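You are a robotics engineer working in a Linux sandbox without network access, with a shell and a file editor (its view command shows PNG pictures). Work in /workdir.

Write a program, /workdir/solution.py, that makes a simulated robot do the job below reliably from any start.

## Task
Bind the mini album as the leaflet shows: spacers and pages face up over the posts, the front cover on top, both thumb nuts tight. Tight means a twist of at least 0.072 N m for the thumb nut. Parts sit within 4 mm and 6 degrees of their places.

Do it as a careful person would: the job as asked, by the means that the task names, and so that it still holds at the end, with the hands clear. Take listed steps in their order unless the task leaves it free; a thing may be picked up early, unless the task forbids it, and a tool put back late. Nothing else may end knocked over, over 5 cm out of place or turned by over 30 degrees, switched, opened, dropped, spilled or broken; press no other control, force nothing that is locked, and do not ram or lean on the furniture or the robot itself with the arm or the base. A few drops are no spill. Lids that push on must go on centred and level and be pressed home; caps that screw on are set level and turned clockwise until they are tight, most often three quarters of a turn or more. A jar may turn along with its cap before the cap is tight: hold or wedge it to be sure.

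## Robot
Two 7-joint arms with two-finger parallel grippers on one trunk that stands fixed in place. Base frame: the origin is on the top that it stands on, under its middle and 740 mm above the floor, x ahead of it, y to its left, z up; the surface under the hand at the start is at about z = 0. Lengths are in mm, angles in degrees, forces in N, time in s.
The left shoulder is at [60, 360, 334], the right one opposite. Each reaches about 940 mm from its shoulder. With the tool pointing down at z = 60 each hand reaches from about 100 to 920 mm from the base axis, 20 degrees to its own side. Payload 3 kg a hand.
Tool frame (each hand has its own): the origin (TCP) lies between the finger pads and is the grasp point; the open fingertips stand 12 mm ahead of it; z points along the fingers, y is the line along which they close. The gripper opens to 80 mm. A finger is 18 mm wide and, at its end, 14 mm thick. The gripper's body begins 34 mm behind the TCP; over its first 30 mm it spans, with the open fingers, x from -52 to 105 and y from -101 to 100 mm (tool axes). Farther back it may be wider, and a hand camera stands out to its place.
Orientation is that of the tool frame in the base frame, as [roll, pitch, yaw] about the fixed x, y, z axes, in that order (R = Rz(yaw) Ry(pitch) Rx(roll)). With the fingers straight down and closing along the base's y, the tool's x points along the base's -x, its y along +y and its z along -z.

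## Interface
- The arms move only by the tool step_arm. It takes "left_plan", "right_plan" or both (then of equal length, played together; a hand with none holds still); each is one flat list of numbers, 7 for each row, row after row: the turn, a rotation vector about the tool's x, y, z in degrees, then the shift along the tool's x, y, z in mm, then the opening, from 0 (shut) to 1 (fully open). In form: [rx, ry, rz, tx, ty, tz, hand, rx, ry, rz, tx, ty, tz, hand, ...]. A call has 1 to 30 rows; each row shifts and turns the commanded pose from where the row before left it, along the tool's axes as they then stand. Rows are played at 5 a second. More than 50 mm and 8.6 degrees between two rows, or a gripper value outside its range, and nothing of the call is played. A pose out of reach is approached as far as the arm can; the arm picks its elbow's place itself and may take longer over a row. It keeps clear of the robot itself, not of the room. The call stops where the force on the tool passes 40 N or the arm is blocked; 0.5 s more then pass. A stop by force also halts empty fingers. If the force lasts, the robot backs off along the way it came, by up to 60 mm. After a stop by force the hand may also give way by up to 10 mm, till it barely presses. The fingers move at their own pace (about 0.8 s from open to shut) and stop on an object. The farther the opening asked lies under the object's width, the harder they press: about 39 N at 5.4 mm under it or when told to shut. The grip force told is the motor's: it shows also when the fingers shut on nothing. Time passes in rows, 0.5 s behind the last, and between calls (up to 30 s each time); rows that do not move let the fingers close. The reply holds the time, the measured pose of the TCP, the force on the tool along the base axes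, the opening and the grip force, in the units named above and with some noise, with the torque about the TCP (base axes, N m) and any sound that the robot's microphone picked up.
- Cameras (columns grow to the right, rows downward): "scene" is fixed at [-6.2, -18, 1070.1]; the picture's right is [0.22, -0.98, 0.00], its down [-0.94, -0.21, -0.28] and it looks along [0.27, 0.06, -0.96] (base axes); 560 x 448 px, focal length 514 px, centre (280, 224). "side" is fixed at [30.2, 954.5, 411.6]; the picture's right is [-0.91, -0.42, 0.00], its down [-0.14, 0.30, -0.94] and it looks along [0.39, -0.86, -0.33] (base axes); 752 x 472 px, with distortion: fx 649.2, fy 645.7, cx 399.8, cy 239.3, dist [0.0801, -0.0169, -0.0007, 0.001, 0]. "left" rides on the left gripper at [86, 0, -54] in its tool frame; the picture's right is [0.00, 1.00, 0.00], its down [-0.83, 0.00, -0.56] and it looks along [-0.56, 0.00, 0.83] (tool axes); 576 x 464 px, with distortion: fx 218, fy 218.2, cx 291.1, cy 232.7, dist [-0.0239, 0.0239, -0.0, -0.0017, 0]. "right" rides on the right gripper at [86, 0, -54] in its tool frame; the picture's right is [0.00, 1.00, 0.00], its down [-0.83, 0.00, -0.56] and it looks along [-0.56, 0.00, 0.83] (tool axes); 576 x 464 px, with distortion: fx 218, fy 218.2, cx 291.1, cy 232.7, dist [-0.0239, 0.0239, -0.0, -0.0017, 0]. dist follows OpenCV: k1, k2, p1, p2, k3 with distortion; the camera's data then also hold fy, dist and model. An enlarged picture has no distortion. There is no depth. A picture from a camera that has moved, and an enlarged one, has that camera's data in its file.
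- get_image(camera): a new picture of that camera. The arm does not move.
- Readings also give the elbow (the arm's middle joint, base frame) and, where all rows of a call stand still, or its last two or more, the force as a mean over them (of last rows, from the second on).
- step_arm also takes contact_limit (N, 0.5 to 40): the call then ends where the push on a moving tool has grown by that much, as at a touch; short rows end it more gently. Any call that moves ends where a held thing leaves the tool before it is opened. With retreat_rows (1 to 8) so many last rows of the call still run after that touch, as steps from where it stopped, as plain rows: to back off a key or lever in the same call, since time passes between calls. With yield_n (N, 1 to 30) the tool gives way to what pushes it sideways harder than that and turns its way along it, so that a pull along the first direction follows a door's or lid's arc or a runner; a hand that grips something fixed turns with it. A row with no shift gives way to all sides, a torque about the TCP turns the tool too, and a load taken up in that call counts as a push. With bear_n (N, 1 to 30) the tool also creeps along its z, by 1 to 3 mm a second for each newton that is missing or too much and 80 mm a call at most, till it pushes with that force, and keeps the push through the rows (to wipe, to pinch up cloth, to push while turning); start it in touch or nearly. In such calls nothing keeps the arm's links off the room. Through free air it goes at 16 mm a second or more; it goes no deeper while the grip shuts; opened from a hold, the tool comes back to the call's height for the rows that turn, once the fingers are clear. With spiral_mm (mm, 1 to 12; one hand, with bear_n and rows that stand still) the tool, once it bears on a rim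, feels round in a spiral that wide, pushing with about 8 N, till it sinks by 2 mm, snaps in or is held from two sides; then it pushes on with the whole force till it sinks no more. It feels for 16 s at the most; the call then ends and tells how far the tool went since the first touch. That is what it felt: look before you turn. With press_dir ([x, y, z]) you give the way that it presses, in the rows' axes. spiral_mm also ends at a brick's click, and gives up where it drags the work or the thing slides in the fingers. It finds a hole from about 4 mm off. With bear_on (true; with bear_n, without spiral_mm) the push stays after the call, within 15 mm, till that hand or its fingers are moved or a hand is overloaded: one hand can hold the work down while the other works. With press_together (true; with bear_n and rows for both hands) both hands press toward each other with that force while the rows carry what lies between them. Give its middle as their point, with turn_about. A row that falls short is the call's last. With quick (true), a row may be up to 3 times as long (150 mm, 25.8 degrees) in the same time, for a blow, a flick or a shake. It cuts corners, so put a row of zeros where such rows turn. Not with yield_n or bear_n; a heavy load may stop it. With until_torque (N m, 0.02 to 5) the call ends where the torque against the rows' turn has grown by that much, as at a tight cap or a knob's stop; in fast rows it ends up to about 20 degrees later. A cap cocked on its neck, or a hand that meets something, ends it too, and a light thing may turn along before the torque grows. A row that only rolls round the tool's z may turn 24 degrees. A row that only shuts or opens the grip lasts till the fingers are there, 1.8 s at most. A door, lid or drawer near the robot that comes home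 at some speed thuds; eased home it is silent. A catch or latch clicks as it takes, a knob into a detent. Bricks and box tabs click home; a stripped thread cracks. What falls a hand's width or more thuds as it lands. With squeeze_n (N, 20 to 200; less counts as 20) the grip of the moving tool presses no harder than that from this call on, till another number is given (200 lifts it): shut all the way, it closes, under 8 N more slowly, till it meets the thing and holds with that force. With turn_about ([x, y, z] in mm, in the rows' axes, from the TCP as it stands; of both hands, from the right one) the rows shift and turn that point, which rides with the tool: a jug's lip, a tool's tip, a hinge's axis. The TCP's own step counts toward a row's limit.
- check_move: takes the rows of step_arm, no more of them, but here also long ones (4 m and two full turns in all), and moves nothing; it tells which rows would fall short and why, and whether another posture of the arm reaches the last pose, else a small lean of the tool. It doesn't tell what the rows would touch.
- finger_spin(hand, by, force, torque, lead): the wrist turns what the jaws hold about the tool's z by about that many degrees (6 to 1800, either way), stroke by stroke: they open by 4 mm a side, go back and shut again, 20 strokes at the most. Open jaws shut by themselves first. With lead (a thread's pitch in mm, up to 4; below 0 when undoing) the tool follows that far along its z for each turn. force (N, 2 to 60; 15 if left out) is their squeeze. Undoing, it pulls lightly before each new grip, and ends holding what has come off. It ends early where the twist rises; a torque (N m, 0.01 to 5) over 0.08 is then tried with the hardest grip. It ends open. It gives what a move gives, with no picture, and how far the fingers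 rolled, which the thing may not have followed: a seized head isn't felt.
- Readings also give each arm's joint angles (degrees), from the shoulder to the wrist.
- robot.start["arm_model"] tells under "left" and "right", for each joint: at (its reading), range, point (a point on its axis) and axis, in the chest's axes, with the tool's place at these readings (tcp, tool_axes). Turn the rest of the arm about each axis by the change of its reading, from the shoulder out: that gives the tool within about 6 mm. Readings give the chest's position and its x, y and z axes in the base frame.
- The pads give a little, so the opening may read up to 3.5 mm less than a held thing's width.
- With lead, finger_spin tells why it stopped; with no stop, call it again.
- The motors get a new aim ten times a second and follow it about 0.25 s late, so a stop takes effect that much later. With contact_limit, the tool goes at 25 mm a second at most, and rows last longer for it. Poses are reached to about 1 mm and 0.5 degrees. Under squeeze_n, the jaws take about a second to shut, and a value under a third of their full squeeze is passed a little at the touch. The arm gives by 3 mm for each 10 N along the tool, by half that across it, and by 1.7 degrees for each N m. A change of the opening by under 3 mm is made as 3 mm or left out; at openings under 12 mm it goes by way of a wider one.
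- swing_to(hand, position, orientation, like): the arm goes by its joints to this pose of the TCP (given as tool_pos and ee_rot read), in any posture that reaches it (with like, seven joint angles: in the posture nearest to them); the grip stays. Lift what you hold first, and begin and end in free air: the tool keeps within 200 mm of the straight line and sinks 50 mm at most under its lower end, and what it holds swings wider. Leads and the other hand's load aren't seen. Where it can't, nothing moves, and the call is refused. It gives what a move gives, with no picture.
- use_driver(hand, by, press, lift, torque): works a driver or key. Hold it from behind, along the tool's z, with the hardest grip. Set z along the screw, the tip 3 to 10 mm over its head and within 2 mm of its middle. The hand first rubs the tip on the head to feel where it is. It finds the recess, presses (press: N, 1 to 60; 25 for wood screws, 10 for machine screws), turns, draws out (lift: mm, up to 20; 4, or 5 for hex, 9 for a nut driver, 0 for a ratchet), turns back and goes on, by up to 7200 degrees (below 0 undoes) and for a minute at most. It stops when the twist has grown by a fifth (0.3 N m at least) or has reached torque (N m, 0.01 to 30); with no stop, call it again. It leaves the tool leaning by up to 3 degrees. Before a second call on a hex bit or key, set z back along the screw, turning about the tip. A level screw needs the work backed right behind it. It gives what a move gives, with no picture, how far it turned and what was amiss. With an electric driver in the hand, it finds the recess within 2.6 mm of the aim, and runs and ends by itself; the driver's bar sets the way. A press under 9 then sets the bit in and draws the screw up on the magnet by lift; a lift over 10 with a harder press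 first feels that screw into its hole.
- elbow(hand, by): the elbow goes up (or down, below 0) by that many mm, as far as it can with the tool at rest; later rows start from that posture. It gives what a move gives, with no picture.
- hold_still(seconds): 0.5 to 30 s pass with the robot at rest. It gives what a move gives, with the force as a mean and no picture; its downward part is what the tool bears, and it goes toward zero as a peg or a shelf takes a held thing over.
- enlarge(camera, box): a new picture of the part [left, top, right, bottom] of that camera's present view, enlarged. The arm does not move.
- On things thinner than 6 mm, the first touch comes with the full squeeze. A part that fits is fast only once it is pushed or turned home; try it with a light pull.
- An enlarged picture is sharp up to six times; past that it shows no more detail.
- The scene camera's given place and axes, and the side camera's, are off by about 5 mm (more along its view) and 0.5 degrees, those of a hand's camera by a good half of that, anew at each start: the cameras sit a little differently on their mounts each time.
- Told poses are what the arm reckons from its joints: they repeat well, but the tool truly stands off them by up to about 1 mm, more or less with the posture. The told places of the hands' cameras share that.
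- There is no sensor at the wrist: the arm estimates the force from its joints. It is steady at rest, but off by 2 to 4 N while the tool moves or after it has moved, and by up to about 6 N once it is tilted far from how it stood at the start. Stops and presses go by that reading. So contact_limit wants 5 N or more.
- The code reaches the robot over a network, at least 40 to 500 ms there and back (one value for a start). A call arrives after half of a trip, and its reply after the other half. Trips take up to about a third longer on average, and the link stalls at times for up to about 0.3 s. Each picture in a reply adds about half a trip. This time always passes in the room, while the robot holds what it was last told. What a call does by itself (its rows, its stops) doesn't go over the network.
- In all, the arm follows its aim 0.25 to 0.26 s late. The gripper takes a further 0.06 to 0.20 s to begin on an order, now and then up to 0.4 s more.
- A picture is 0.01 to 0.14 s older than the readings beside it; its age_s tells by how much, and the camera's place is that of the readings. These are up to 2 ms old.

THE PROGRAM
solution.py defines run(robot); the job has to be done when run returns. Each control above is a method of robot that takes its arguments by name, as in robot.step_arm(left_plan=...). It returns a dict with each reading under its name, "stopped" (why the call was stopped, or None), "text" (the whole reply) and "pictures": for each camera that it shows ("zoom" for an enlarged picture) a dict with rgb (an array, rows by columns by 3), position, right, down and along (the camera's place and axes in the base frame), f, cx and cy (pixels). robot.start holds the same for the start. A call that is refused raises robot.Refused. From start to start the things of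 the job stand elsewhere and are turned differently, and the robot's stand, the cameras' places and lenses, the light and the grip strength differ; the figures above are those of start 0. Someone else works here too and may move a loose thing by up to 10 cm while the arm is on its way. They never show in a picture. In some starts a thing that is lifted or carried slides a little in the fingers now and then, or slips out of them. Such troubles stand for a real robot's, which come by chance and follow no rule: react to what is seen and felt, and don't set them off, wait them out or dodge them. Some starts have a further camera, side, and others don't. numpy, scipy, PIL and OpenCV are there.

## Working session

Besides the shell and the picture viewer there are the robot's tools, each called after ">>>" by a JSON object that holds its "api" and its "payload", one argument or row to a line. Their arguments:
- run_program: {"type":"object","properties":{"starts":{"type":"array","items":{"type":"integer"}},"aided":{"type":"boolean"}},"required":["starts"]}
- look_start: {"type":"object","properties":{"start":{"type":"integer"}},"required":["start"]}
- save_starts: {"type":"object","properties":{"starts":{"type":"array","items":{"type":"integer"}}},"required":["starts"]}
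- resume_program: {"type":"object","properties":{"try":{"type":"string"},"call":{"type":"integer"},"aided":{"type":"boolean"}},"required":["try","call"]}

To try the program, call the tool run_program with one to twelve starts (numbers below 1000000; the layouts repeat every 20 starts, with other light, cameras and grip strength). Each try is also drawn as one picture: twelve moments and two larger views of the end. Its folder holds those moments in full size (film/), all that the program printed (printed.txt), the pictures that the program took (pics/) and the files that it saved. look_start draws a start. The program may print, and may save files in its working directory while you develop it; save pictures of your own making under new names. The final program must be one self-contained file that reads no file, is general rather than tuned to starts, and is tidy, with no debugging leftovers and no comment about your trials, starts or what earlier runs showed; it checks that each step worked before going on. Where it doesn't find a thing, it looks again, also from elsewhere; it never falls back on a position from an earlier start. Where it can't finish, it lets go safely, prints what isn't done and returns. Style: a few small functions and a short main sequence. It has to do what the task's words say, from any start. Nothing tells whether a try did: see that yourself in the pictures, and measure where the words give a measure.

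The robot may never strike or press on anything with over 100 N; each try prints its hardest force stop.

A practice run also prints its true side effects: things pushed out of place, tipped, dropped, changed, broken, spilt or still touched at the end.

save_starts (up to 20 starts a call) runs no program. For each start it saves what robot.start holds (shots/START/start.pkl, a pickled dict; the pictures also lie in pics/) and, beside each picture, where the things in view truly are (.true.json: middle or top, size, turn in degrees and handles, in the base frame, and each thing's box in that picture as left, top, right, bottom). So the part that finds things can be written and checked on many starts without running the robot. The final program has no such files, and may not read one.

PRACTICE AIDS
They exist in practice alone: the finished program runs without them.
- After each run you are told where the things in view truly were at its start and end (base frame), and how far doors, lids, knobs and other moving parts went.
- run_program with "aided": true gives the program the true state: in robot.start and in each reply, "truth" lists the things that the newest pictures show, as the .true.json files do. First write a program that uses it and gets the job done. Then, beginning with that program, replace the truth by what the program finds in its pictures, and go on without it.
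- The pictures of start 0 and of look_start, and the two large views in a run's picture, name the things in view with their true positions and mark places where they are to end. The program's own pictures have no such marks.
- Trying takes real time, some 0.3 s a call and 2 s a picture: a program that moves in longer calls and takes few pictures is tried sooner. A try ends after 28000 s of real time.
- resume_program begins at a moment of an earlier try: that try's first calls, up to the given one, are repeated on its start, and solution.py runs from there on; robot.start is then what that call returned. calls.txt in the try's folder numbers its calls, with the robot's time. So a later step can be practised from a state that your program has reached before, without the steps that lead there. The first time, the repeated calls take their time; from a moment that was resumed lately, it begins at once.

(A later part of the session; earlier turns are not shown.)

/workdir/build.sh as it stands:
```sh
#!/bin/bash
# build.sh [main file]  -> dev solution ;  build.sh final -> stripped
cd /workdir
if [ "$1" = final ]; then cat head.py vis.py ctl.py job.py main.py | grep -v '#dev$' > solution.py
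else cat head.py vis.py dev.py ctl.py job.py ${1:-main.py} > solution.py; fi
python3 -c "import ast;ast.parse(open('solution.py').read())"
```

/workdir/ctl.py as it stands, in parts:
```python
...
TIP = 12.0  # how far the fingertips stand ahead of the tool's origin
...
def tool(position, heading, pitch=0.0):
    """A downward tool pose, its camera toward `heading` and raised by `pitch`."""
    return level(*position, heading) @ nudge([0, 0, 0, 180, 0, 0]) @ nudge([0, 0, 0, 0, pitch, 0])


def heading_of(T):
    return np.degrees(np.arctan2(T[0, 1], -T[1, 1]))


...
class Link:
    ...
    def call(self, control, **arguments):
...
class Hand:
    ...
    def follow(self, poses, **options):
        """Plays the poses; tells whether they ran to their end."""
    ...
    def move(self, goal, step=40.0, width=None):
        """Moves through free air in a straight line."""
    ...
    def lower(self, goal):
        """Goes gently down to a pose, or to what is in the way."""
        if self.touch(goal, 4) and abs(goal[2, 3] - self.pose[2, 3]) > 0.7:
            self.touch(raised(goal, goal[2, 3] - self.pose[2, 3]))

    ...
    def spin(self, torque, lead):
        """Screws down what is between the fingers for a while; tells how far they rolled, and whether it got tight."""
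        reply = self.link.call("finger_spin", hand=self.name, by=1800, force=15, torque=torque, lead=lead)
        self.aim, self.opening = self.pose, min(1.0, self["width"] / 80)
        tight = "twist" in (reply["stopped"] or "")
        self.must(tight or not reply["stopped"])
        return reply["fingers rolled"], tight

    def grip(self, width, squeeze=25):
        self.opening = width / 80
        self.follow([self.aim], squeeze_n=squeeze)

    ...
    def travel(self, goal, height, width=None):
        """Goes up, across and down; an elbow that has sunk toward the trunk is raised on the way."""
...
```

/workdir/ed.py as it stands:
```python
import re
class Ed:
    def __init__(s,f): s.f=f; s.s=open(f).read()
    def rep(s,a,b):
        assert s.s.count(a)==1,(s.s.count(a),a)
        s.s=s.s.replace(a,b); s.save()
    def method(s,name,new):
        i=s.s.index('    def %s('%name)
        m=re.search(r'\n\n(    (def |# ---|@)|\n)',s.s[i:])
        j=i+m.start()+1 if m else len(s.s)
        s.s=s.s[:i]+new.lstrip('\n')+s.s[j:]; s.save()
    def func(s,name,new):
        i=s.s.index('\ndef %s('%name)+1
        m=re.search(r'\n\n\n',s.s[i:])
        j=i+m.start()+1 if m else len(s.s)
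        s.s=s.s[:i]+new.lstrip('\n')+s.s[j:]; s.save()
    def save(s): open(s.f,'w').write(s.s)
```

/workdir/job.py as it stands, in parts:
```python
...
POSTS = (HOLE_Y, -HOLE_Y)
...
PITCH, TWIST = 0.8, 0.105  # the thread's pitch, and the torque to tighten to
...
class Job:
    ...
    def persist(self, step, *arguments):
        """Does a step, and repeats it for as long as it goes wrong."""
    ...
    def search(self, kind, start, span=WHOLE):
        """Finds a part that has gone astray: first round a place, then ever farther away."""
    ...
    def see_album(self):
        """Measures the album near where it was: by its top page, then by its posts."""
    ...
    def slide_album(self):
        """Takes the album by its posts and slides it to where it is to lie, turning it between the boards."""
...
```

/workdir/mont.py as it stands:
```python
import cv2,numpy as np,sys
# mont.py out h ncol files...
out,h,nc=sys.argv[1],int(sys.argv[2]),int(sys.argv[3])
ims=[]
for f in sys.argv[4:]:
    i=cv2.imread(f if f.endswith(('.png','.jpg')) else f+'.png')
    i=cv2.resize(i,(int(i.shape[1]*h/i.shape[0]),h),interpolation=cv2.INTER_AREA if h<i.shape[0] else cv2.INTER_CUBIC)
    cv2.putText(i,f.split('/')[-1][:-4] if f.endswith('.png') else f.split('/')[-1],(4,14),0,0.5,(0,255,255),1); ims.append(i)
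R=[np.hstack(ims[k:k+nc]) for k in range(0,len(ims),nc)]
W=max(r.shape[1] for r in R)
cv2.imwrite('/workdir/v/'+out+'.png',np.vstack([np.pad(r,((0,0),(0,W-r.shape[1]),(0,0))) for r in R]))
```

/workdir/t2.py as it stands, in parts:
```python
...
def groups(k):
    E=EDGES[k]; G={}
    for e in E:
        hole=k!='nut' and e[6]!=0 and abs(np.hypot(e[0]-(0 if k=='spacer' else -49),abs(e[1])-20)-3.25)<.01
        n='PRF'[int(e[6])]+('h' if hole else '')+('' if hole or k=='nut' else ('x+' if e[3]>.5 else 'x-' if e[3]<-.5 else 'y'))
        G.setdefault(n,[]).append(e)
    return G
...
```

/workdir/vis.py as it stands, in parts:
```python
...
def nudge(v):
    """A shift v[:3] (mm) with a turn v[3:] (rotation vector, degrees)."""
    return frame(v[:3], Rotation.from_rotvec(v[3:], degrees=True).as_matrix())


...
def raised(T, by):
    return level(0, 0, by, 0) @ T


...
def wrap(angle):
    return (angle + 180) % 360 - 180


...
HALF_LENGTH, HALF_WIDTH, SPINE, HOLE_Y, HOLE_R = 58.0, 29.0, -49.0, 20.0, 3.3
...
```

```bash
cd /workdir && python3 - <<'EOF'
import re,glob,numpy as np
for d in sorted(glob.glob('runs/04[567]_*')):
    L=open(d+'/log.txt').read().split('\n')
    f=[];sp=[]
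    for l in L:
        m=re.match(r"#\d+ step_arm R \{'squeeze_n': 25\} \[.*?\] \[.*?\] ([\d.]+) ([\d.]+)",l)
        if m and float(m[2])>5: f.append(float(m[2]))
        m=re.search(r'fingers rolled: ([\d.]+) strokes: (\d+)',l)
        if m and float(m[1])<900: sp.append('%d/%s'%(float(m[1]),m[2]))
    print(d[5:], 'grip %.1f'%np.median(f), ' '.join(sp))
EOF
cat b12.py; cat mkres.py; ls runs/047_start38/state_*
```

```text
045_start18 grip 22.6 19/2 11/2 12/2
045_start21 grip 26.0 23/2 35/2 30/2
045_start25 grip 21.9 12/2 12/2 18/2
045_start28 grip 25.8 12/2 18/2 18/2
045_start33 grip 22.8 12/2 63/2 12/2 12/2
045_start35 grip 23.0 11/2 89/3 60/2 32/2 12/2
046_start20 grip 23.3 50/2 17/2 50/2
046_start22 grip 21.1 9/2 11/2 2/2
046_start23 grip 23.8 12/2 23/2 12/2
046_start24 grip 23.3 2/2 23/2 12/2
046_start26 grip 22.1 24/2 22/2 2/2
046_start27 grip 22.0 109/4 50/2 50/2 60/2 22/2
046_start29 grip 22.8 12/2 28/2 22/2
046_start30 grip 22.9 12/2 23/2 12/2
046_start31 grip 22.3 23/2 9/2 3/2
046_start32 grip 22.9 12/2 12/2 12/2
046_start34 grip 24.2 2/2 8/2 18/2
046_start36 grip 23.0 28/2 28/2 32/2
047_start1041 grip 21.1 89/4 3/2 50/2 30/2
047_start2045 grip 23.2 12/2 84/3 12/2 18/2
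047_start3048 grip 23.1 50/2 30/2 22/2 101/5 28/2
047_start37 grip 25.0 40/2 22/2 22/2
047_start38 grip 23.5 21/2 126/5 135/4 140/5 21/2 142/4 76/4 64/4 91/3 235/5 169/6 242/5 155/3 168/5 12/2
047_start39 grip 22.8 2/2 23/2 2/2
047_start4053 grip 22.4 12/2 28/2 12/2
047_start5055 grip 24.0 2/2 50/2 8/2
047_start6046 grip 21.2 2/2 12/2 9/2
047_start7047 grip 25.9 23/2 55/2 29/2
047_start8043 grip 23.2 39/2 12/2 18/2
047_start9054 grip 20.7 12/2 12/2 12/2
def go(job):
    job.nuts=2; hand=job.right; hand.aim=hand.pose; job.hand=hand
    job.left.aim=job.left.pose
    for post in POSTS[::-1]:
        hold=lambda: job.album @ tool([SPINE, post, job.height + TIP + 5.5], 195)
        out=[]
        for torque in (0.04,0.06,0.075,0.09,0.105,0.12,0.14,0.17,0.2,0.25)[:10 if post<0 else 7]:
            hand.travel(raised(hold(),40),85,width=76); job.see_album()
            T=job.link.truth
            a=[t['yaw'] for t in T if 'front' in t['name']][0]
            n=min((t for t in T if 'nut' in t['name']),key=lambda t:np.hypot(*(np.array(t['centre'][:2])-hold()[:2,3])))
            hand.grip(30); hand.lower(hold())
            try: r=hand.spin(torque,PITCH)
            except Trouble as t: r=str(t)
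            out.append('before %g: nut-album %d album %d; then %s'%(torque,wrap(n['yaw']-a),a,r))
            hand.move(raised(hand.aim,40),20)
        print(post,*out,sep='\n')
#!/usr/bin/env python3
# mkres.py run call body.py : builds solution.py whose run() restores the Job and calls go(job) of body.py
import sys,os
blob=open('runs/%s/state_%03d.pkl'%(sys.argv[1],int(sys.argv[2])),'rb').read().hex()
open('_res.py','w').write('\n\n'+open(sys.argv[3]).read()+'\n\nBLOB=%r\ndef run(robot):\n    go(restore(robot, BLOB))\n'%blob)
os.system('./build.sh _res.py')
runs/047_start38/state_028.pkl
runs/047_start38/state_059.pkl
runs/047_start38/state_082.pkl
runs/047_start38/state_105.pkl
runs/047_start38/state_130.pkl
runs/047_start38/state_157.pkl
runs/047_start38/state_180.pkl
runs/047_start38/state_201.pkl
runs/047_start38/state_246.pkl
runs/047_start38/state_268.pkl
runs/047_start38/state_295.pkl
runs/047_start38/state_332.pkl
runs/047_start38/state_354.pkl
runs/047_start38/state_376.pkl
```

```bash
cd /workdir && cat > b13.py <<'EOF'
def go(job):
    job.nuts=2; hand=job.right; job.hand=hand
    def once(post, squeeze, heading, torque=TWIST):
        hold=lambda: job.album @ tool([SPINE, post, job.height + TIP + 5.5], heading)
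        job.slide_album()
        hand.travel(raised(hold(),40),85,width=76); job.see_album()
        T=job.link.truth
        a=[t['yaw'] for t in T if 'front' in t['name']][0]
        n=min((t for t in T if 'nut' in t['name']),key=lambda t:np.hypot(*(np.array(t['centre'][:2])-hold()[:2,3])))
        hand.grip(30,squeeze); hand.lower(hold())
        try: r=hand.spin(torque,PITCH)
        except Trouble as t: r=str(t)
        print('post',post,'sq',squeeze,'before: nut-album %d album %.1f;'%(wrap(n['yaw']-a),a),r,job.link.state['right_finger_force'])
        hand.grip(30,squeeze); hand.move(raised(hand.aim,40),20)
    for h in (330,330,195,195,195): once(POSTS[1],200,h)
    for h in (195,195,195,195): once(POSTS[0],200,h)
    for h in (195,195): job.persist(once,POSTS[0],25,h)
EOF
python3 mkres.py 047_start38 376 b13.py
```

```text
(no output)
```

>>> {"api": "resume_program", "payload": {
  "try": "047_start38",
  "call": 376,
  "aided": true
}}

```text
start 38: the program ran to its end; ended at 1531 s after 101 calls; force stops 0; side effects: none; picture: runs/048_start38/film.png
truly, at the start (base frame, mm): album back cover middle [364.0, 25.0, 18.0], turned -158.0 degrees; spacer strip middle [275.0, -143.0, 16.0], turned -90.0 degrees; pink album page middle [334.0, 252.0, 17.0], turned -83.0 degrees; spacer strip middle [275.0, -193.0, 16.0], turned -90.0 degrees; yellow album page middle [375.0, -207.0, 17.0], turned -90.0 degrees; spacer strip middle [275.0, -243.0, 16.0], turned -90.0 degrees; green album page middle [424.0, 338.0, 17.0], turned -83.0 degrees; spacer strip middle [276.0, -293.0, 16.0], turned -90.0 degrees; blue album page middle [229.0, 284.0, 17.0], turned -83.0 degrees; spacer strip middle [276.0, -343.0, 16.0], turned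 -90.0 degrees; album front cover middle [475.0, -222.0, 16.0], turned -90.0 degrees; thumb nut middle [385.0, -350.0, 12.0], turned 34.0 degrees; thumb nut middle [436.0, -333.0, 12.0], turned 90.0 degrees; mini album leaflet middle [638.0, 50.0, 133.0], turned -90.0 degrees; mini album parts board middle [375.0, -253.0, 7.0], turned -90.0 degrees
truly, at the end (base frame, mm): album back cover middle [337.0, -82.0, 18.0], turned -3.0 degrees; spacer strip middle [288.0, -80.0, 4.0], turned -2.0 degrees; pink album page middle [341.0, -82.0, 8.0], turned -2.0 degrees; spacer strip middle [288.0, -80.0, 9.0], turned -2.0 degrees; yellow album page middle [341.0, -82.0, 13.0], turned -3.0 degrees; spacer strip middle [288.0, -80.0, 14.0], turned -3.0 degrees; green album page middle [341.0, -82.0, 18.0], turned -2.0 degrees; spacer strip middle [288.0, -80.0, 19.0], turned -3.0 degrees; blue album page middle [341.0, -82.0, 23.0], turned -3.0 degrees; spacer strip middle [288.0, -80.0, 24.0], turned -3.0 degrees; album front cover middle [336.0, -83.0, 27.0], turned -3.0 degrees; thumb nut middle [287.0, -99.0, 34.0], turned 17.0 degrees; thumb nut middle [289.0, -59.0, 34.0], turned 67.0 degrees; mini album parts board middle [376.0, -253.0, 7.0], turned -90.0 degrees; mini album leaflet middle [638.0, 50.0, 133.0], turned -90.0 degrees; mini album parts board middle [328.0, 300.0, 7.0], turned -83.0 degrees
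post -20.0 sq 200 before: nut-album 37 album -1.0; (1150.0, False) 0.0
post -20.0 sq 200 before: nut-album -24 album -3.0; (1080.0, False) 0.1
post -20.0 sq 200 before: nut-album 23 album -3.0; (40.0, True) 0.0
post -20.0 sq 200 before: nut-album 22 album -2.0; the right hand was stopped: the grip shut on nothing 21.3
post -20.0 sq 200 before: nut-album 20 album 0.0; (12.0, True) 0.1
post 20.0 sq 200 before: nut-album 74 album 0.0; (140.0, True) 0.0
post 20.0 sq 200 before: nut-album 73 album -4.0; the right hand was stopped: the grip shut on nothing 21.9
post 20.0 sq 200 before: nut-album 71 album -5.0; (40.0, True) 0.0
post 20.0 sq 200 before: nut-album 71 album 1.0; (22.0, True) 0.1
post 20.0 sq 25 before: nut-album 71 album -1.0; (50.0, True) 0.2
post 20.0 sq 25 before: nut-album 71 album -1.0; (142.0, True) 0.0
```

```bash
cd /workdir && cat > b13.py <<'EOF'
def go(job):
    job.nuts=2; hand=job.right; job.hand=hand
    def once(post, force, heading, torque=TWIST):
        hold=lambda: job.album @ tool([SPINE, post, job.height + TIP + 5.5], heading)
        job.slide_album()
        hand.travel(raised(hold(),40),85,width=76); job.see_album()
        T=job.link.truth
        a=[t['yaw'] for t in T if 'front' in t['name']][0]
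        n=min((t for t in T if 'nut' in t['name']),key=lambda t:np.hypot(*(np.array(t['centre'][:2])-hold()[:2,3])))
        hand.grip(30,200); hand.lower(hold()); t0=job.link.state['time']
        r=job.link.call("finger_spin", hand='right', by=1800, force=force, torque=torque, lead=PITCH)
        hand.aim=hand.pose
        print('post',post,'force',force,'before: nut-album %d album %.1f;'%(wrap(n['yaw']-a),a),r['fingers rolled'],r['strokes'],(r['stopped'] or '')[:22],r['right_finger_force'],'%.0f s'%(r['time']-t0),[l for l in r['text'].split('\n') if 'sound' in l or 'crack' in l])
        hand.grip(30,25); hand.move(raised(hand.aim,40),20)
    for h in (330,330,195,195,195): job.persist(once,POSTS[1],32,h)
    for f in (32,32,32,32,32): job.persist(once,POSTS[0],f,195)
EOF
python3 mkres.py 047_start38 376 b13.py
```

```text
(no output)
```

>>> {"api": "resume_program", "payload": {
  "try": "047_start38",
  "call": 376,
  "aided": true
}}

```text
start 38: the program ran to its end; ended at 1341 s after 72 calls; force stops 0; side effects: none; picture: runs/049_start38/film.png
truly, at the start (base frame, mm): album back cover middle [364.0, 25.0, 18.0], turned -158.0 degrees; spacer strip middle [275.0, -143.0, 16.0], turned -90.0 degrees; pink album page middle [334.0, 252.0, 17.0], turned -83.0 degrees; spacer strip middle [275.0, -193.0, 16.0], turned -90.0 degrees; yellow album page middle [375.0, -207.0, 17.0], turned -90.0 degrees; spacer strip middle [275.0, -243.0, 16.0], turned -90.0 degrees; green album page middle [424.0, 338.0, 17.0], turned -83.0 degrees; spacer strip middle [276.0, -293.0, 16.0], turned -90.0 degrees; blue album page middle [229.0, 284.0, 17.0], turned -83.0 degrees; spacer strip middle [276.0, -343.0, 16.0], turned -90.0 degrees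; album front cover middle [475.0, -222.0, 16.0], turned -90.0 degrees; thumb nut middle [385.0, -350.0, 12.0], turned 34.0 degrees; thumb nut middle [436.0, -333.0, 12.0], turned 90.0 degrees; mini album leaflet middle [638.0, 50.0, 133.0], turned -90.0 degrees; mini album parts board middle [375.0, -253.0, 7.0], turned -90.0 degrees
truly, at the end (base frame, mm): album back cover middle [333.0, -75.0, 18.0], turned -2.0 degrees; spacer strip middle [285.0, -74.0, 4.0], turned -2.0 degrees; pink album page middle [337.0, -75.0, 8.0], turned -2.0 degrees; spacer strip middle [284.0, -74.0, 9.0], turned -2.0 degrees; yellow album page middle [337.0, -76.0, 13.0], turned -2.0 degrees; spacer strip middle [284.0, -74.0, 14.0], turned -3.0 degrees; green album page middle [337.0, -75.0, 18.0], turned -2.0 degrees; spacer strip middle [284.0, -74.0, 19.0], turned -2.0 degrees; blue album page middle [337.0, -76.0, 23.0], turned -2.0 degrees; spacer strip middle [284.0, -74.0, 24.0], turned -2.0 degrees; album front cover middle [333.0, -76.0, 27.0], turned -2.0 degrees; thumb nut middle [284.0, -94.0, 34.0], turned 6.0 degrees; thumb nut middle [285.0, -54.0, 34.0], turned 54.0 degrees; mini album parts board middle [375.0, -253.0, 7.0], turned -90.0 degrees; mini album leaflet middle [638.0, 50.0, 133.0], turned -90.0 degrees; mini album parts board middle [328.0, 300.0, 7.0], turned -83.0 degrees
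post -20.0 force 32 before: nut-album 37 album -1.0; 1150.0 7  0.1 62 s []
post -20.0 force 32 before: nut-album -27 album -4.0; 1031.0 8 the twist at the wrist 0.0 70 s []
post -20.0 force 32 before: nut-album 13 album -2.0; 12.0 2 the twist at the wrist 0.0 12 s []
post -20.0 force 32 before: nut-album 10 album -1.0; 25.0 2 the twist at the wrist 0.0 13 s []
post -20.0 force 32 before: nut-album 10 album -1.0; 11.0 2 the twist at the wrist 0.0 13 s []
post 20.0 force 32 before: nut-album 74 album -4.0; 12.0 2 the twist at the wrist 0.1 12 s []
post 20.0 force 32 before: nut-album 67 album -3.0; 23.0 2 the twist at the wrist 0.0 13 s []
post 20.0 force 32 before: nut-album 64 album -3.0; 2.0 2 the twist at the wrist 0.1 12 s []
post 20.0 force 32 before: nut-album 57 album -1.0; 9.0 2 the twist at the wrist 0.0 12 s []
post 20.0 force 32 before: nut-album 57 album -3.0; 2.0 2 the twist at the wrist 0.1 12 s []
```

```bash
cd /workdir && python3 - <<'EOF'
s=open('b13.py').read()
i=s.index('    for h in (330,330')
s=s[:i]+'''    for h in (330,330): job.persist(once,POSTS[1],15,h)
    for f,t in ((15,.105),(26,.105),(26,.105),(32,.105),(40,.105),(60,.105),(60,.15),(60,.2),(60,.3),(60,.5),(60,.5),(15,.05)):
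        print('torque',t,end=' '); job.persist(once,POSTS[0],f,195,t)
'''
open('b13.py','w').write(s)
EOF
ls runs/045_start21/state_* | tail -2; n=$(ls runs/045_start21/state_* | tail -1 | grep -o '[0-9]*\.pkl' | cut -d. -f1); python3 mkres.py 045_start21 $n b13.py; echo $n
```

```text
runs/045_start21/state_349.pkl
runs/045_start21/state_373.pkl
373
```

>>> {"api": "resume_program", "payload": {
  "try": "045_start21",
  "call": 373,
  "aided": true
}}

```text
start 21: the program ran to its end; ended at 1690 s after 155 calls; force stops 0; side effects: none; picture: runs/050_start21/film.png
truly, at the start (base frame, mm): album back cover middle [387.0, 151.0, 18.0], turned -127.0 degrees; spacer strip middle [246.0, -79.0, 16.0], turned -91.0 degrees; pink album page middle [368.0, 350.0, 17.0], turned -87.0 degrees; spacer strip middle [245.0, -129.0, 16.0], turned -91.0 degrees; yellow album page middle [345.0, -144.0, 17.0], turned -91.0 degrees; spacer strip middle [244.0, -179.0, 16.0], turned -91.0 degrees; green album page middle [464.0, 430.0, 17.0], turned -87.0 degrees; spacer strip middle [244.0, -229.0, 16.0], turned -91.0 degrees; blue album page middle [266.0, 389.0, 17.0], turned -87.0 degrees; spacer strip middle [243.0, -279.0, 16.0], turned -91.0 degrees; album front cover middle [445.0, -162.0, 16.0], turned -91.0 degrees; thumb nut middle [343.0, -270.0, 12.0], turned 89.0 degrees; thumb nut middle [386.0, -255.0, 12.0], turned -131.0 degrees; mini album leaflet middle [649.0, 94.0, 133.0], turned -91.0 degrees; mini album parts board middle [365.0, 399.0, 7.0], turned -87.0 degrees; mini album parts board middle [344.0, -190.0, 7.0], turned -91.0 degrees
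truly, at the end (base frame, mm): album back cover middle [286.0, -54.0, 18.0], turned -70.0 degrees; spacer strip middle [269.0, -8.0, 4.0], turned -70.0 degrees; pink album page middle [287.0, -58.0, 8.0], turned -70.0 degrees; spacer strip middle [269.0, -8.0, 9.0], turned -70.0 degrees; yellow album page middle [287.0, -58.0, 13.0], turned -70.0 degrees; spacer strip middle [269.0, -8.0, 14.0], turned -70.0 degrees; green album page middle [287.0, -58.0, 18.0], turned -70.0 degrees; spacer strip middle [269.0, -8.0, 19.0], turned -70.0 degrees; blue album page middle [287.0, -58.0, 23.0], turned -70.0 degrees; spacer strip middle [268.0, -8.0, 24.0], turned -70.0 degrees; album front cover middle [285.0, -54.0, 27.0], turned -70.0 degrees; thumb nut middle [250.0, -15.0, 34.0], turned -2.0 degrees; thumb nut middle [288.0, -1.0, 34.0], turned 110.0 degrees; mini album parts board middle [323.0, -262.0, 7.0], turned -89.0 degrees; mini album leaflet middle [649.0, 94.0, 133.0], turned -91.0 degrees; mini album parts board middle [365.0, 399.0, 7.0], turned -87.0 degrees
post -20.0 force 15 before: nut-album 86 album 0.0; 1140.0 7  0.0 63 s []
post -20.0 force 15 before: nut-album 28 album -1.0; 1022.0 8 the twist at the wrist 0.0 70 s []
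torque 0.105 post 20.0 force 15 before: nut-album -149 album 1.0; 23.0 2 the twist at the wrist 0.1 14 s []
torque 0.105 post 20.0 force 26 before: nut-album -153 album 2.0; 2.0 2 the twist at the wrist 0.0 13 s []
torque 0.105 post 20.0 force 26 before: nut-album -159 album 1.0; 2.0 2 the twist at the wrist 0.0 12 s []
torque 0.105 post 20.0 force 32 before: nut-album -163 album 2.0; 12.0 2 the twist at the wrist 0.1 12 s []
torque 0.105 post 20.0 force 40 before: nut-album -164 album 2.0; 2.0 2 the twist at the wrist 0.2 12 s []
torque 0.105 post 20.0 force 60 before: nut-album -164 album 2.0; 9.0 2 the twist at the wrist 0.0 13 s []
torque 0.15 post 20.0 force 60 before: nut-album -165 album 3.0; 12.0 2 the twist at the wrist 0.0 13 s []
torque 0.2 post 20.0 force 60 before: nut-album -170 album 2.0; 23.0 2 the twist at the wrist 0.1 14 s []
torque 0.3 post 20.0 force 60 before: nut-album -175 album 1.0; 1000.0 7  0.2 66 s []
torque 0.5 Trying again: the album is not where it was.
post 20.0 force 60 before: nut-album -180 album -1.0; 1000.0 7  0.0 66 s []
torque 0.5 Trying again: the album is not where it was.
post 20.0 force 60 before: nut-album -180 album -1.0; 1000.0 7  0.0 66 s []
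torque 0.05 Trying again: the album is not where it was.
post 20.0 force 15 before: nut-album -180 album -1.0; 70.0 3 the twist at the wrist 0.1 14 s []
```

```bash
cd /workdir && cat > b14.py <<'EOF'
def go(job):
    job.nuts=2; hand=job.right; job.hand=hand; post=POSTS[1]
    hold=lambda h: job.album @ tool([SPINE, post, job.height + TIP + 5.5], h)
    def state():
        T=job.link.truth
        a=[t['yaw'] for t in T if 'front' in t['name']][0]
        n=min((t for t in T if 'nut' in t['name']),key=lambda t:np.hypot(*(np.array(t['centre'][:2])-hold(0)[:2,3])))
        return 'nut-album %.1f album %.1f'%(wrap(n['yaw']-a),a)
    def come(h):
        job.slide_album(); hand.travel(raised(hold(h),40),85,width=76); job.see_album()
        hand.grip(30,200); hand.lower(hold(h))
    def spin(by,force,torque):
        r=job.link.call("finger_spin", hand='right', by=by, force=force, torque=torque, lead=PITCH)
        hand.aim=hand.pose; hand.grip(30,200); hand.move(raised(hand.aim,40),20); job.link.call('get_image',camera='right')
        print('spin',r['fingers rolled'],r['strokes'],(r['stopped'] or '')[:22],state())
    come(330); spin(1800,15,.105)
    come(330); spin(880,15,.105)
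    come(260); hand.grip(0,200)
    def turn(step,rows,limit):
        poses=[hand.aim@nudge([0,0,0,0,0,step*(i+1)]) for i in range(rows)]
        ran=hand.follow(poses,until_torque=limit)
        s=job.link.state; job.link.call('get_image',camera='right')
        print('until',limit,'ran' if ran else 'STOP','tool %.1f'%heading_of(hand.pose),'tz %.2f'%s['right_ft_torque'][2],state())
        return ran
    for _ in range(12):
        if not turn(0.7,30,0.03): break
    for limit in (.03,.05,.05,.072,.072,.09,.105,.105,.13,.16,.2):
        hand.grip(24,200); hand.aim=hand.pose; hand.grip(0,200)
        turn(0.4,60,limit)
    hand.grip(30,200); hand.move(raised(hand.aim,40),20)
EOF
python3 mkres.py 045_start21 373 b14.py
```

```text
(no output)
```

>>> {"api": "resume_program", "payload": {
  "try": "045_start21",
  "call": 373,
  "aided": true
}}

```text
start 21: the program ran to its end; ended at 1270 s after 79 calls; force stops 0; side effects: none; picture: runs/051_start21/film.png
truly, at the start (base frame, mm): album back cover middle [387.0, 151.0, 18.0], turned -127.0 degrees; spacer strip middle [246.0, -79.0, 16.0], turned -91.0 degrees; pink album page middle [368.0, 350.0, 17.0], turned -87.0 degrees; spacer strip middle [245.0, -129.0, 16.0], turned -91.0 degrees; yellow album page middle [345.0, -144.0, 17.0], turned -91.0 degrees; spacer strip middle [244.0, -179.0, 16.0], turned -91.0 degrees; green album page middle [464.0, 430.0, 17.0], turned -87.0 degrees; spacer strip middle [244.0, -229.0, 16.0], turned -91.0 degrees; blue album page middle [266.0, 389.0, 17.0], turned -87.0 degrees; spacer strip middle [243.0, -279.0, 16.0], turned -91.0 degrees; album front cover middle [445.0, -162.0, 16.0], turned -91.0 degrees; thumb nut middle [343.0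, -270.0, 12.0], turned 89.0 degrees; thumb nut middle [386.0, -255.0, 12.0], turned -131.0 degrees; mini album leaflet middle [649.0, 94.0, 133.0], turned -91.0 degrees; mini album parts board middle [365.0, 399.0, 7.0], turned -87.0 degrees; mini album parts board middle [344.0, -190.0, 7.0], turned -91.0 degrees
truly, at the end (base frame, mm): album back cover middle [329.0, -23.0, 18.0], turned -3.0 degrees; spacer strip middle [280.0, -20.0, 4.0], turned -3.0 degrees; pink album page middle [333.0, -23.0, 8.0], turned -3.0 degrees; spacer strip middle [280.0, -21.0, 9.0], turned -3.0 degrees; yellow album page middle [333.0, -23.0, 13.0], turned -3.0 degrees; spacer strip middle [280.0, -20.0, 14.0], turned -3.0 degrees; green album page middle [333.0, -24.0, 18.0], turned -3.0 degrees; spacer strip middle [280.0, -20.0, 19.0], turned -4.0 degrees; blue album page middle [332.0, -24.0, 23.0], turned -4.0 degrees; spacer strip middle [280.0, -21.0, 24.0], turned -4.0 degrees; album front cover middle [328.0, -24.0, 27.0], turned -4.0 degrees; thumb nut middle [279.0, -40.0, 34.0], turned 46.0 degrees; thumb nut middle [281.0, 0.0, 34.0], turned -151.0 degrees; mini album parts board middle [345.0, -194.0, 7.0], turned -91.0 degrees; mini album leaflet middle [649.0, 94.0, 133.0], turned -91.0 degrees; mini album parts board middle [365.0, 399.0, 7.0], turned -87.0 degrees
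spin 1140.0 7  nut-album 28.0 album -1.0
spin 880.0 6  nut-album -133.0 album -1.0
until 0.03 STOP tool -102.2 tz 0.05 nut-album -136.0 album 0.0
until 0.03 STOP tool -104.6 tz 0.06 nut-album -138.0 album 0.0
until 0.05 STOP tool -113.1 tz 0.10 nut-album -147.0 album 0.0
until 0.05 STOP tool -126.4 tz 0.18 nut-album -160.0 album 0.0
until 0.072 STOP tool -143.4 tz 0.08 nut-album -177.0 album 0.0
until 0.072 ran tool -167.4 tz 0.05 nut-album 159.0 album 0.0
until 0.09 ran tool 168.8 tz 0.01 nut-album 135.0 album 0.0
until 0.105 ran tool 144.8 tz -0.01 nut-album 111.0 album 0.0
until 0.105 STOP tool 126.7 tz -0.03 nut-album 94.0 album -1.0
until 0.13 STOP tool 104.9 tz 0.09 nut-album 72.0 album -1.0
until 0.16 STOP tool 95.9 tz 0.14 nut-album 63.0 album -1.0
until 0.2 STOP tool 73.5 tz 0.15 nut-album 50.0 album -4.0
```

```bash
cd /workdir && python3 - <<'EOF'
s=open('b14.py').read()
i=s.index('    come(330); spin(880')
s=s[:i]+'''    come(330); spin(900,15,.02)
    come(260)
    for limit in (.01,.02,.04,.06,.072,.08,.105,.13,.16):
        out=[]
        for _ in range(16):
            r=job.link.call("finger_spin", hand='right', by=6 if limit>.01 else 12, force=40, torque=limit, lead=PITCH)
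            job.link.call('get_image',camera='right')
            out.append('%s/%d%s:%s'%(r['fingers rolled'],r['strokes'],'!' if r['stopped'] else '',state().split()[1]))
            if r['stopped']: break
        print(limit,*out,state())
    hand.aim=hand.pose; hand.grip(30,200); hand.move(raised(hand.aim,40),20)
'''
open('b15.py','w').write(s)
EOF
python3 mkres.py 045_start21 373 b15.py
```

```text
(no output)
```

>>> {"api": "resume_program", "payload": {
  "try": "045_start21",
  "call": 373,
  "aided": true
}}

```text
start 21: the program ran to its end; ended at 1830 s after 281 calls; force stops 0; side effects: none; picture: runs/052_start21/film.png
truly, at the start (base frame, mm): album back cover middle [387.0, 151.0, 18.0], turned -127.0 degrees; spacer strip middle [246.0, -79.0, 16.0], turned -91.0 degrees; pink album page middle [368.0, 350.0, 17.0], turned -87.0 degrees; spacer strip middle [245.0, -129.0, 16.0], turned -91.0 degrees; yellow album page middle [345.0, -144.0, 17.0], turned -91.0 degrees; spacer strip middle [244.0, -179.0, 16.0], turned -91.0 degrees; green album page middle [464.0, 430.0, 17.0], turned -87.0 degrees; spacer strip middle [244.0, -229.0, 16.0], turned -91.0 degrees; blue album page middle [266.0, 389.0, 17.0], turned -87.0 degrees; spacer strip middle [243.0, -279.0, 16.0], turned -91.0 degrees; album front cover middle [445.0, -162.0, 16.0], turned -91.0 degrees; thumb nut middle [343.0, -270.0, 12.0], turned 89.0 degrees; thumb nut middle [386.0, -255.0, 12.0], turned -131.0 degrees; mini album leaflet middle [649.0, 94.0, 133.0], turned -91.0 degrees; mini album parts board middle [365.0, 399.0, 7.0], turned -87.0 degrees; mini album parts board middle [344.0, -190.0, 7.0], turned -91.0 degrees
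truly, at the end (base frame, mm): album back cover middle [331.0, -22.0, 18.0], turned -1.0 degrees; spacer strip middle [283.0, -21.0, 4.0], turned -1.0 degrees; pink album page middle [336.0, -22.0, 8.0], turned -1.0 degrees; spacer strip middle [283.0, -21.0, 9.0], turned -1.0 degrees; yellow album page middle [336.0, -22.0, 13.0], turned -1.0 degrees; spacer strip middle [283.0, -21.0, 14.0], turned -1.0 degrees; green album page middle [336.0, -23.0, 18.0], turned -1.0 degrees; spacer strip middle [283.0, -21.0, 19.0], turned -1.0 degrees; blue album page middle [336.0, -22.0, 23.0], turned -1.0 degrees; spacer strip middle [283.0, -22.0, 24.0], turned -1.0 degrees; album front cover middle [331.0, -22.0, 27.0], turned -1.0 degrees; thumb nut middle [282.0, -41.0, 35.0], turned -87.0 degrees; thumb nut middle [283.0, -1.0, 34.0], turned -149.0 degrees; mini album parts board middle [344.0, -192.0, 7.0], turned -91.0 degrees; mini album leaflet middle [649.0, 94.0, 133.0], turned -91.0 degrees; mini album parts board middle [365.0, 399.0, 7.0], turned -87.0 degrees
spin 1140.0 7  nut-album 28.0 album -1.0
spin 62.0 4 the twist at the wrist nut-album -33.0 album -1.0
0.01 2.0/2!:-35.0 nut-album -35.0 album -1.0
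0.02 6.0/1:-41.0 6.0/1:-47.0 6.0/1:-53.0 6.0/1:-60.0 6.0/1:-66.0 6.0/1:-72.0 6.0/1:-78.0 6.0/1:-84.0 6.0/1:-90.0 6.0/1:-96.0 6.0/1:-102.0 6.0/1:-109.0 6.0/1:-115.0 6.0/1:-121.0 6.0/1:-127.0 6.0/1:-133.0 nut-album -133.0 album 0.0
0.04 6.0/1:-139.0 6.0/1:-145.0 6.0/1:-151.0 6.0/1:-157.0 6.0/1:-162.0 6.0/1:-169.0 6.0/1:-174.0 6.0/1:179.0 6.0/1:174.0 6.0/1:168.0 6.0/1:162.0 6.0/1:156.0 6.0/1:151.0 6.0/1:145.0 6.0/1:139.0 6.0/1:133.0 nut-album 133.0 album -1.0
0.06 6.0/1:127.0 6.0/1:121.0 6.0/1:114.0 6.0/1:108.0 6.0/1:102.0 6.0/1:97.0 6.0/1:91.0 6.0/1:84.0 6.0/1:78.0 6.0/1:72.0 6.0/1:66.0 6.0/1:60.0 6.0/1:54.0 6.0/1:48.0 6.0/1:42.0 6.0/1:36.0 nut-album 36.0 album 0.0
0.072 6.0/1:30.0 6.0/1:24.0 6.0/1:18.0 6.0/1:12.0 6.0/1:6.0 6.0/1:0.0 6.0/1:-5.0 6.0/1:-12.0 6.0/1:-18.0 6.0/1:-24.0 6.0/1:-30.0 6.0/1:-37.0 6.0/1:-43.0 6.0/1:-48.0 6.0/1:-54.0 6.0/1:-60.0 nut-album -60.0 album -1.0
0.08 6.0/1:-66.0 6.0/1:-71.0 6.0/1:-78.0 6.0/1:-85.0 6.0/1:-91.0 6.0/1:-96.0 6.0/1:-102.0 6.0/1:-108.0 6.0/1:-114.0 6.0/1:-120.0 6.0/1:-126.0 6.0/1:-132.0 6.0/1:-138.0 6.0/1:-144.0 6.0/1:-150.0 6.0/1:-156.0 nut-album -156.0 album -1.0
0.105 6.0/1:-162.0 6.0/1:-168.0 6.0/1:-174.0 6.0/1:-180.0 6.0/1:174.0 6.0/1:168.0 6.0/1:162.0 6.0/1:156.0 6.0/1:150.0 6.0/1:144.0 6.0/1:138.0 6.0/1:132.0 6.0/1:126.0 6.0/1:120.0 6.0/1:114.0 6.0/1:108.0 nut-album 108.0 album -1.0
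0.13 6.0/1:102.0 6.0/1:96.0 6.0/1:90.0 6.0/1:83.0 6.0/1:77.0 6.0/1:71.0 6.0/1:65.0 6.0/1:59.0 6.0/1:53.0 6.0/1:47.0 6.0/1:41.0 6.0/1:35.0 6.0/1:29.0 6.0/1:23.0 6.0/1:17.0 6.0/1:11.0 nut-album 11.0 album -1.0
0.16 6.0/1:5.0 6.0/1:-1.0 6.0/1:-8.0 6.0/1:-14.0 6.0/1:-19.0 6.0/1:-25.0 6.0/1:-32.0 6.0/1:-38.0 6.0/1:-45.0 6.0/1:-51.0 6.0/1:-57.0 6.0/1:-62.0 6.0/1:-68.0 6.0/1:-74.0 6.0/1:-80.0 6.0/1:-86.0 nut-album -86.0 album -1.0
```

```bash
cd /workdir && sed -i 's/spin(900,15,.02)/spin(975,15,.105)/; s/for limit in (.01,.02,.04,.06,.072,.08,.105,.13,.16)/for limit in (.02,.03,.04,.05,.06,.072,.08,.105,.13,.16,.2)/; s/for _ in range(16)/for _ in range(12)/' b15.py && python3 mkres.py 045_start21 373 b15.py
```

```text
(no output)
```

>>> {"api": "resume_program", "payload": {
  "try": "045_start21",
  "call": 373,
  "aided": true
}}

```text
start 21: the program ran to its end; ended at 1337 s after 74 calls; force stops 0; side effects: none; picture: runs/053_start21/film.png
truly, at the start (base frame, mm): album back cover middle [387.0, 151.0, 18.0], turned -127.0 degrees; spacer strip middle [246.0, -79.0, 16.0], turned -91.0 degrees; pink album page middle [368.0, 350.0, 17.0], turned -87.0 degrees; spacer strip middle [245.0, -129.0, 16.0], turned -91.0 degrees; yellow album page middle [345.0, -144.0, 17.0], turned -91.0 degrees; spacer strip middle [244.0, -179.0, 16.0], turned -91.0 degrees; green album page middle [464.0, 430.0, 17.0], turned -87.0 degrees; spacer strip middle [244.0, -229.0, 16.0], turned -91.0 degrees; blue album page middle [266.0, 389.0, 17.0], turned -87.0 degrees; spacer strip middle [243.0, -279.0, 16.0], turned -91.0 degrees; album front cover middle [445.0, -162.0, 16.0], turned -91.0 degrees; thumb nut middle [343.0, -270.0, 12.0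], turned 89.0 degrees; thumb nut middle [386.0, -255.0, 12.0], turned -131.0 degrees; mini album leaflet middle [649.0, 94.0, 133.0], turned -91.0 degrees; mini album parts board middle [365.0, 399.0, 7.0], turned -87.0 degrees; mini album parts board middle [344.0, -190.0, 7.0], turned -91.0 degrees
truly, at the end (base frame, mm): album back cover middle [320.0, -68.0, 18.0], turned -55.0 degrees; spacer strip middle [292.0, -28.0, 4.0], turned -55.0 degrees; pink album page middle [323.0, -71.0, 8.0], turned -55.0 degrees; spacer strip middle [292.0, -28.0, 9.0], turned -55.0 degrees; yellow album page middle [323.0, -71.0, 13.0], turned -55.0 degrees; spacer strip middle [292.0, -28.0, 14.0], turned -56.0 degrees; green album page middle [322.0, -72.0, 18.0], turned -55.0 degrees; spacer strip middle [292.0, -28.0, 19.0], turned -56.0 degrees; blue album page middle [322.0, -72.0, 23.0], turned -56.0 degrees; spacer strip middle [292.0, -28.0, 24.0], turned -56.0 degrees; album front cover middle [319.0, -68.0, 27.0], turned -55.0 degrees; thumb nut middle [276.0, -39.0, 34.0], turned -19.0 degrees; thumb nut middle [309.0, -16.0, 34.0], turned 156.0 degrees; mini album parts board middle [317.0, -272.0, 7.0], turned -89.0 degrees; mini album leaflet middle [649.0, 94.0, 133.0], turned -91.0 degrees; mini album parts board middle [365.0, 399.0, 7.0], turned -87.0 degrees
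spin 1140.0 7  nut-album 28.0 album -1.0
spin 975.0 7  nut-album 131.0 album 0.0
0.02 6.0/1:126.0 6.0/1:120.0 6.0/2:108.0 0.0/2!:101.0 nut-album 101.0 album 1.0
0.03 0.0/2!:96.0 nut-album 96.0 album 1.0
0.04 0.0/2!:88.0 nut-album 88.0 album 1.0
0.05 0.0/2!:81.0 nut-album 81.0 album 1.0
0.06 0.0/2!:74.0 nut-album 74.0 album 1.0
0.072 0.0/2!:68.0 nut-album 68.0 album 1.0
0.08 0.0/2!:61.0 nut-album 61.0 album 1.0
0.105 0.0/2!:55.0 nut-album 55.0 album 2.0
0.13 0.0/2!:50.0 nut-album 50.0 album 2.0
0.16 0.0/2!:46.0 nut-album 46.0 album 0.0
0.2 6.0/1:44.0 6.0/2:41.0 6.0/1:40.0 6.0/1:39.0 6.0/1:39.0 6.0/2:38.0 6.0/1:38.0 6.0/1:37.0 6.0/1:37.0 6.0/1:37.0 6.0/1:36.0 6.0/1:36.0 nut-album 36.0 album -55.0
```

```bash
cd /workdir && python3 - <<'EOF'
from ed import Ed
c=Ed('ctl.py'); c.rep('by=1800, force=15,','by=1800, force=30,')
j=Ed('job.py'); j.rep('''            hand.grip(30)
''','''            hand.grip(30, squeeze=200)
''')
EOF
python3 - <<'EOF'
import re,glob,numpy as np
for d in sorted(glob.glob('runs/04[12567]_*')):
    L=open(d+'/log.txt').read().split('\n')
    for i,l in enumerate(L):
        if l.startswith('  grip') and 'x=33.0' in l:
            out=[d[5:], re.search(r'heading=(-?\d+), pitch=(\d+)',l).groups()]
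            for k in L[i+1:i+30]:
                if k.startswith('  grip'): break
                if 'locate blue' in k and len(out)==2: out.append(k[k.index('['):] if '[' in k else 'None')
                if 'approach miss' in k: miss=k[15:]
                m=re.match(r"#\d+ step_arm L \{'(contact_limit|squeeze_n)': \d+\} \[(.*?)\] \[(.*?)\] ([\d.]+) ([\d.]+)",k)
                if m and m[1]=='contact_limit': out.append('z'+m[2].split(', ')[2]+('!' if 'stopped' in k else ''))
                if m and m[1]=='squeeze_n': out.append(miss+' w'+m[4]+' fz'+m[3].split(', ')[2]+' z'+m[2].split(', ')[2])
                if 'in hand change' in k: out.append(k[16:]); break
                if '!!!!!' in k: out.append(k); break
            print(*out)
EOF
```

```text
Traceback (most recent call last):
  File "<stdin>", line 6, in <module>
AttributeError: 'NoneType' object has no attribute 'groups'
```

```bash
cd /workdir && cat > disc.py <<'EOF'
import re,glob,sys
for d in sorted(glob.glob(sys.argv[1])):
    L=open(d+'/log.txt').read().split('\n')
    for i,l in enumerate(L):
        if l.startswith('  grip') and 'x=33.0' in l:
            out=[d[5:], re.search(r'pitch=(\d+)',l)[1]]; miss=''
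            for k in L[i+1:i+30]:
                if k.startswith('  grip'): break
                if 'locate blue' in k and len(out)==2: out.append(k[k.index('['):] if '[' in k else 'None')
                if 'approach miss' in k: miss=k[15:]
                m=re.match(r"#\d+ step_arm L \{'(contact_limit|squeeze_n)': \d+\} \[(.*?)\] \[(.*?)\] ([\d.]+) ([\d.]+)",k)
                if m and m[1]=='contact_limit': out.append('z'+m[2].split(', ')[2]+('!' if 'stopped' in k else ''))
                if m and m[1]=='squeeze_n': out.append('w'+m[4]+' fz'+m[3].split(', ')[2])
                if 'in hand change' in k: out.append(k[16:]); break
                if '!!!!!' in k: out.append(k); break
            print(*out)
EOF
python3 disc.py 'runs/04[12567]_*'; python3 mont.py m 300 3 runs/047_start7047/c218.jpg runs/047_start7047/c224.jpg runs/047_start7047/c236.jpg
```

```text
041_start10 35 [233.4 387.6 16.8 y-87.9 t0.0] z31.1! w30.40 fz-0.5  [1.3 0.5 -0.3 y0.1 t0.0]
041_start11 35 [265.4 348.6 16.5 y-86.7 t0.0] z31.2! w30.60 fz2.4  [1.1 0.1 0.4 y-0.1 t0.0]
041_start12 35 [256.7 349.2 16.6 y-95.8 t0.0] z31.1! w30.60 fz2.2  [1.7 0.6 -0.2 y0.1 t0.0]
041_start14 35 [223.9 297.5 16.0 y-101.1 t0.0] z31.1! w30.50 fz0.1  [1.0 0.1 0.3 y0.0 t0.0]
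041_start16 35 [255.9 469.9 16.7 y-82.6 t0.0] z31.2! w30.60 fz3.7  [-0.4 0.8 -0.4 y-0.1 t0.0]
042_start13 35 [272.5 450.4 16.5 y-89.5 t0.0] z31.0! w30.60 fz2.4  [1.2 -0.3 0.4 y0.0 t0.0]
042_start17 35 [257.4 319.2 17.0 y-81.5 t0.0] z31.2! w30.40 fz2.2  [1.6 -0.4 0.2 y0.0 t0.0]
042_start19 35 [264.8 327.4 16.0 y-89.0 t0.0] z31.0! w30.40 fz1.9  [-0.3 -0.3 0.2 y0.0 t0.0]
042_start3 42 [217.8 296.9 17.3 y-79.6 t0.0] z31.0! w30.60 fz2.1  [0.4 -0.3 0.2 y0.1 t0.0]
042_start6 42 [210.0 473.7 16.1 y-87.0 t0.0] z30.7! w30.40 fz1.4  [0.2 0.2 -0.8 y0.0 t0.0]
045_start18 35 [229.6 287.6 15.9 y-83.8 t0.0] z31.2! w30.60 fz1.2  [2.2 0.3 0.4 y0.1 t0.0]
045_start21 35 [265.1 395.0 16.8 y-86.9 t0.0] z31.3! w30.30 fz0.1  [-0.3 0.3 -0.3 y0.0 t0.0]
045_start25 42 [209.1 411.6 16.6 y-93.3 t0.0] z31.2! w30.60 fz2.3  [1.6 0.2 -0.3 y-0.0 t0.0]
045_start28 42 [209.0 388.4 16.1 y-91.2 t0.0] z31.1! w12.00 fz1.3 !!!!! the fingers missed the blue part
045_start28 35 [228.2 387.9 15.8 y-70.6 t9.0] z29.4! w30.40 fz-0.1  [2.0 -0.0 -0.6 y0.1 t0.0]
045_start33 35 [273.3 450.2 16.8 y-90.0 t0.0] z31.2! w30.50 fz-1.2  [1.6 0.3 1.0 y-0.1 t0.0]
045_start35 42 [211.5 375.1 16.4 y-91.4 t0.0] z31.1! w30.50 fz-2.0  [0.0 -0.1 -0.2 y0.0 t0.0]
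046_start20 35 [260.7 376.7 16.7 y-84.4 t0.0] z31.3! w30.40 fz2.4  [0.2 -0.1 0.1 y-0.0 t0.0]
046_start22 35 [268.3 389.0 16.3 y-87.7 t0.0] z31.2! w30.80 fz0.1  [1.2 0.1 0.2 y0.1 t0.0]
046_start23 42 [217.0 297.4 16.7 y-79.6 t0.0] z31.2! w30.60 fz-0.7  [0.2 0.1 0.1 y0.0 t0.0]
046_start24 35 [259.7 371.5 17.4 y-85.4 t0.0] z31.4 z31.3! w30.60 fz-1.2  [-0.3 -0.0 0.2 y-0.2 t0.5]
046_start26 42 [209.1 472.6 15.9 y-87.1 t0.0] z31.0! w30.40 fz3.2  [0.9 0.0 0.3 y-0.0 t0.0]
046_start27 35 [257.4 472.6 17.3 y-96.8 t0.0] z31.4! w30.40 fz0.6  [1.8 0.3 -0.1 y-0.0 t0.0]
046_start29 42 [210.8 348.3 16.9 y-90.8 t0.0] z31.1! w30.70 fz3.3  [0.4 0.4 -0.0 y-0.0 t0.0]
046_start30 35 [234.3 389.2 16.6 y-87.8 t0.0] z31.2! w30.40 fz1.2  [0.4 -0.3 0.0 y0.1 t0.0]
046_start31 35 [264.5 349.4 16.3 y-87.2 t0.0] z31.2! w30.50 fz1.0  [0.7 0.7 -0.1 y-0.3 t0.0]
046_start32 35 [258.5 349.3 16.6 y-95.5 t0.0] z31.0! w30.50 fz0.1  [0.8 0.8 -0.4 y-0.1 t0.0]
046_start34 35 [223.5 298.4 16.7 y-100.9 t0.0] z30.9! w30.50 fz2.3  [-0.2 0.5 -0.2 y0.0 t0.0]
046_start36 35 [256.3 469.6 17.4 y-82.4 t0.0] z31.2! w30.50 fz0.0  [-0.0 0.0 0.3 y-0.1 t0.0]
047_start1041 35 [264.7 393.2 16.3 y-87.4 t0.0] z31.3! w30.60 fz0.2  [0.8 0.5 0.0 y-0.0 t0.0]
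047_start2045 42 [208.4 412.7 16.7 y-93.7 t0.0] z31.1! w30.60 fz1.7  [0.7 -0.0 0.7 y0.1 t0.0]
047_start3048 42 [209.3 389.5 16.3 y-91.3 t0.0] z31.0! w30.40 fz0.3  [1.2 -0.2 -0.1 y-0.1 t0.0]
047_start37 35 [257.0 319.5 16.8 y-81.2 t0.0] z31.3! w30.40 fz1.8  [1.6 -0.4 0.4 y0.0 t0.0]
047_start38 35 [229.9 288.4 17.0 y-83.1 t0.0] z31.2! w30.60 fz-2.1  [0.8 0.2 -0.3 y-0.1 t0.0]
047_start39 35 [265.3 327.2 16.1 y-88.7 t0.0] z31.4! w30.40 fz0.9  [0.0 -0.6 0.2 y-0.0 t0.0]
047_start4053 35 [273.2 450.8 17.8 y-89.3 t0.0] z31.4 z31.1 w30.50 fz10.3  [1.2 0.4 0.4 y0.1 t0.0]
047_start5055 42 [212.2 374.4 17.7 y-90.9 t0.0] z31.2! w30.40 fz4.2  [0.9 0.0 -0.5 y-0.1 t0.0]
047_start6046 42 [209.5 471.9 16.5 y-87.6 t0.0] z30.9! w30.50 fz0.2  [1.5 -0.0 -0.3 y-0.1 t0.0]
047_start7047 35 [258.9 473.7 17.6 y-97.6 t0.0] z31.3! w28.60 fz1.3 !!!!! the blue part is not seen in the fingers
047_start7047 35 [340.7 418.9 17.5 y-78.2 t0.0] z31.3! w0.00 fz7.3 !!!!! the fingers missed the blue part
047_start8043 42 [216.5 297.4 15.9 y-79.8 t0.0] z30.7! w30.50 fz2.5  [0.2 -0.1 -0.5 y0.3 t0.0]
047_start9054 35 [222.4 299.1 16.7 y-100.7 t0.0] z30.9! w30.60 fz2.7  [-0.5 -0.0 -0.4 y0.0 t0.0]
```

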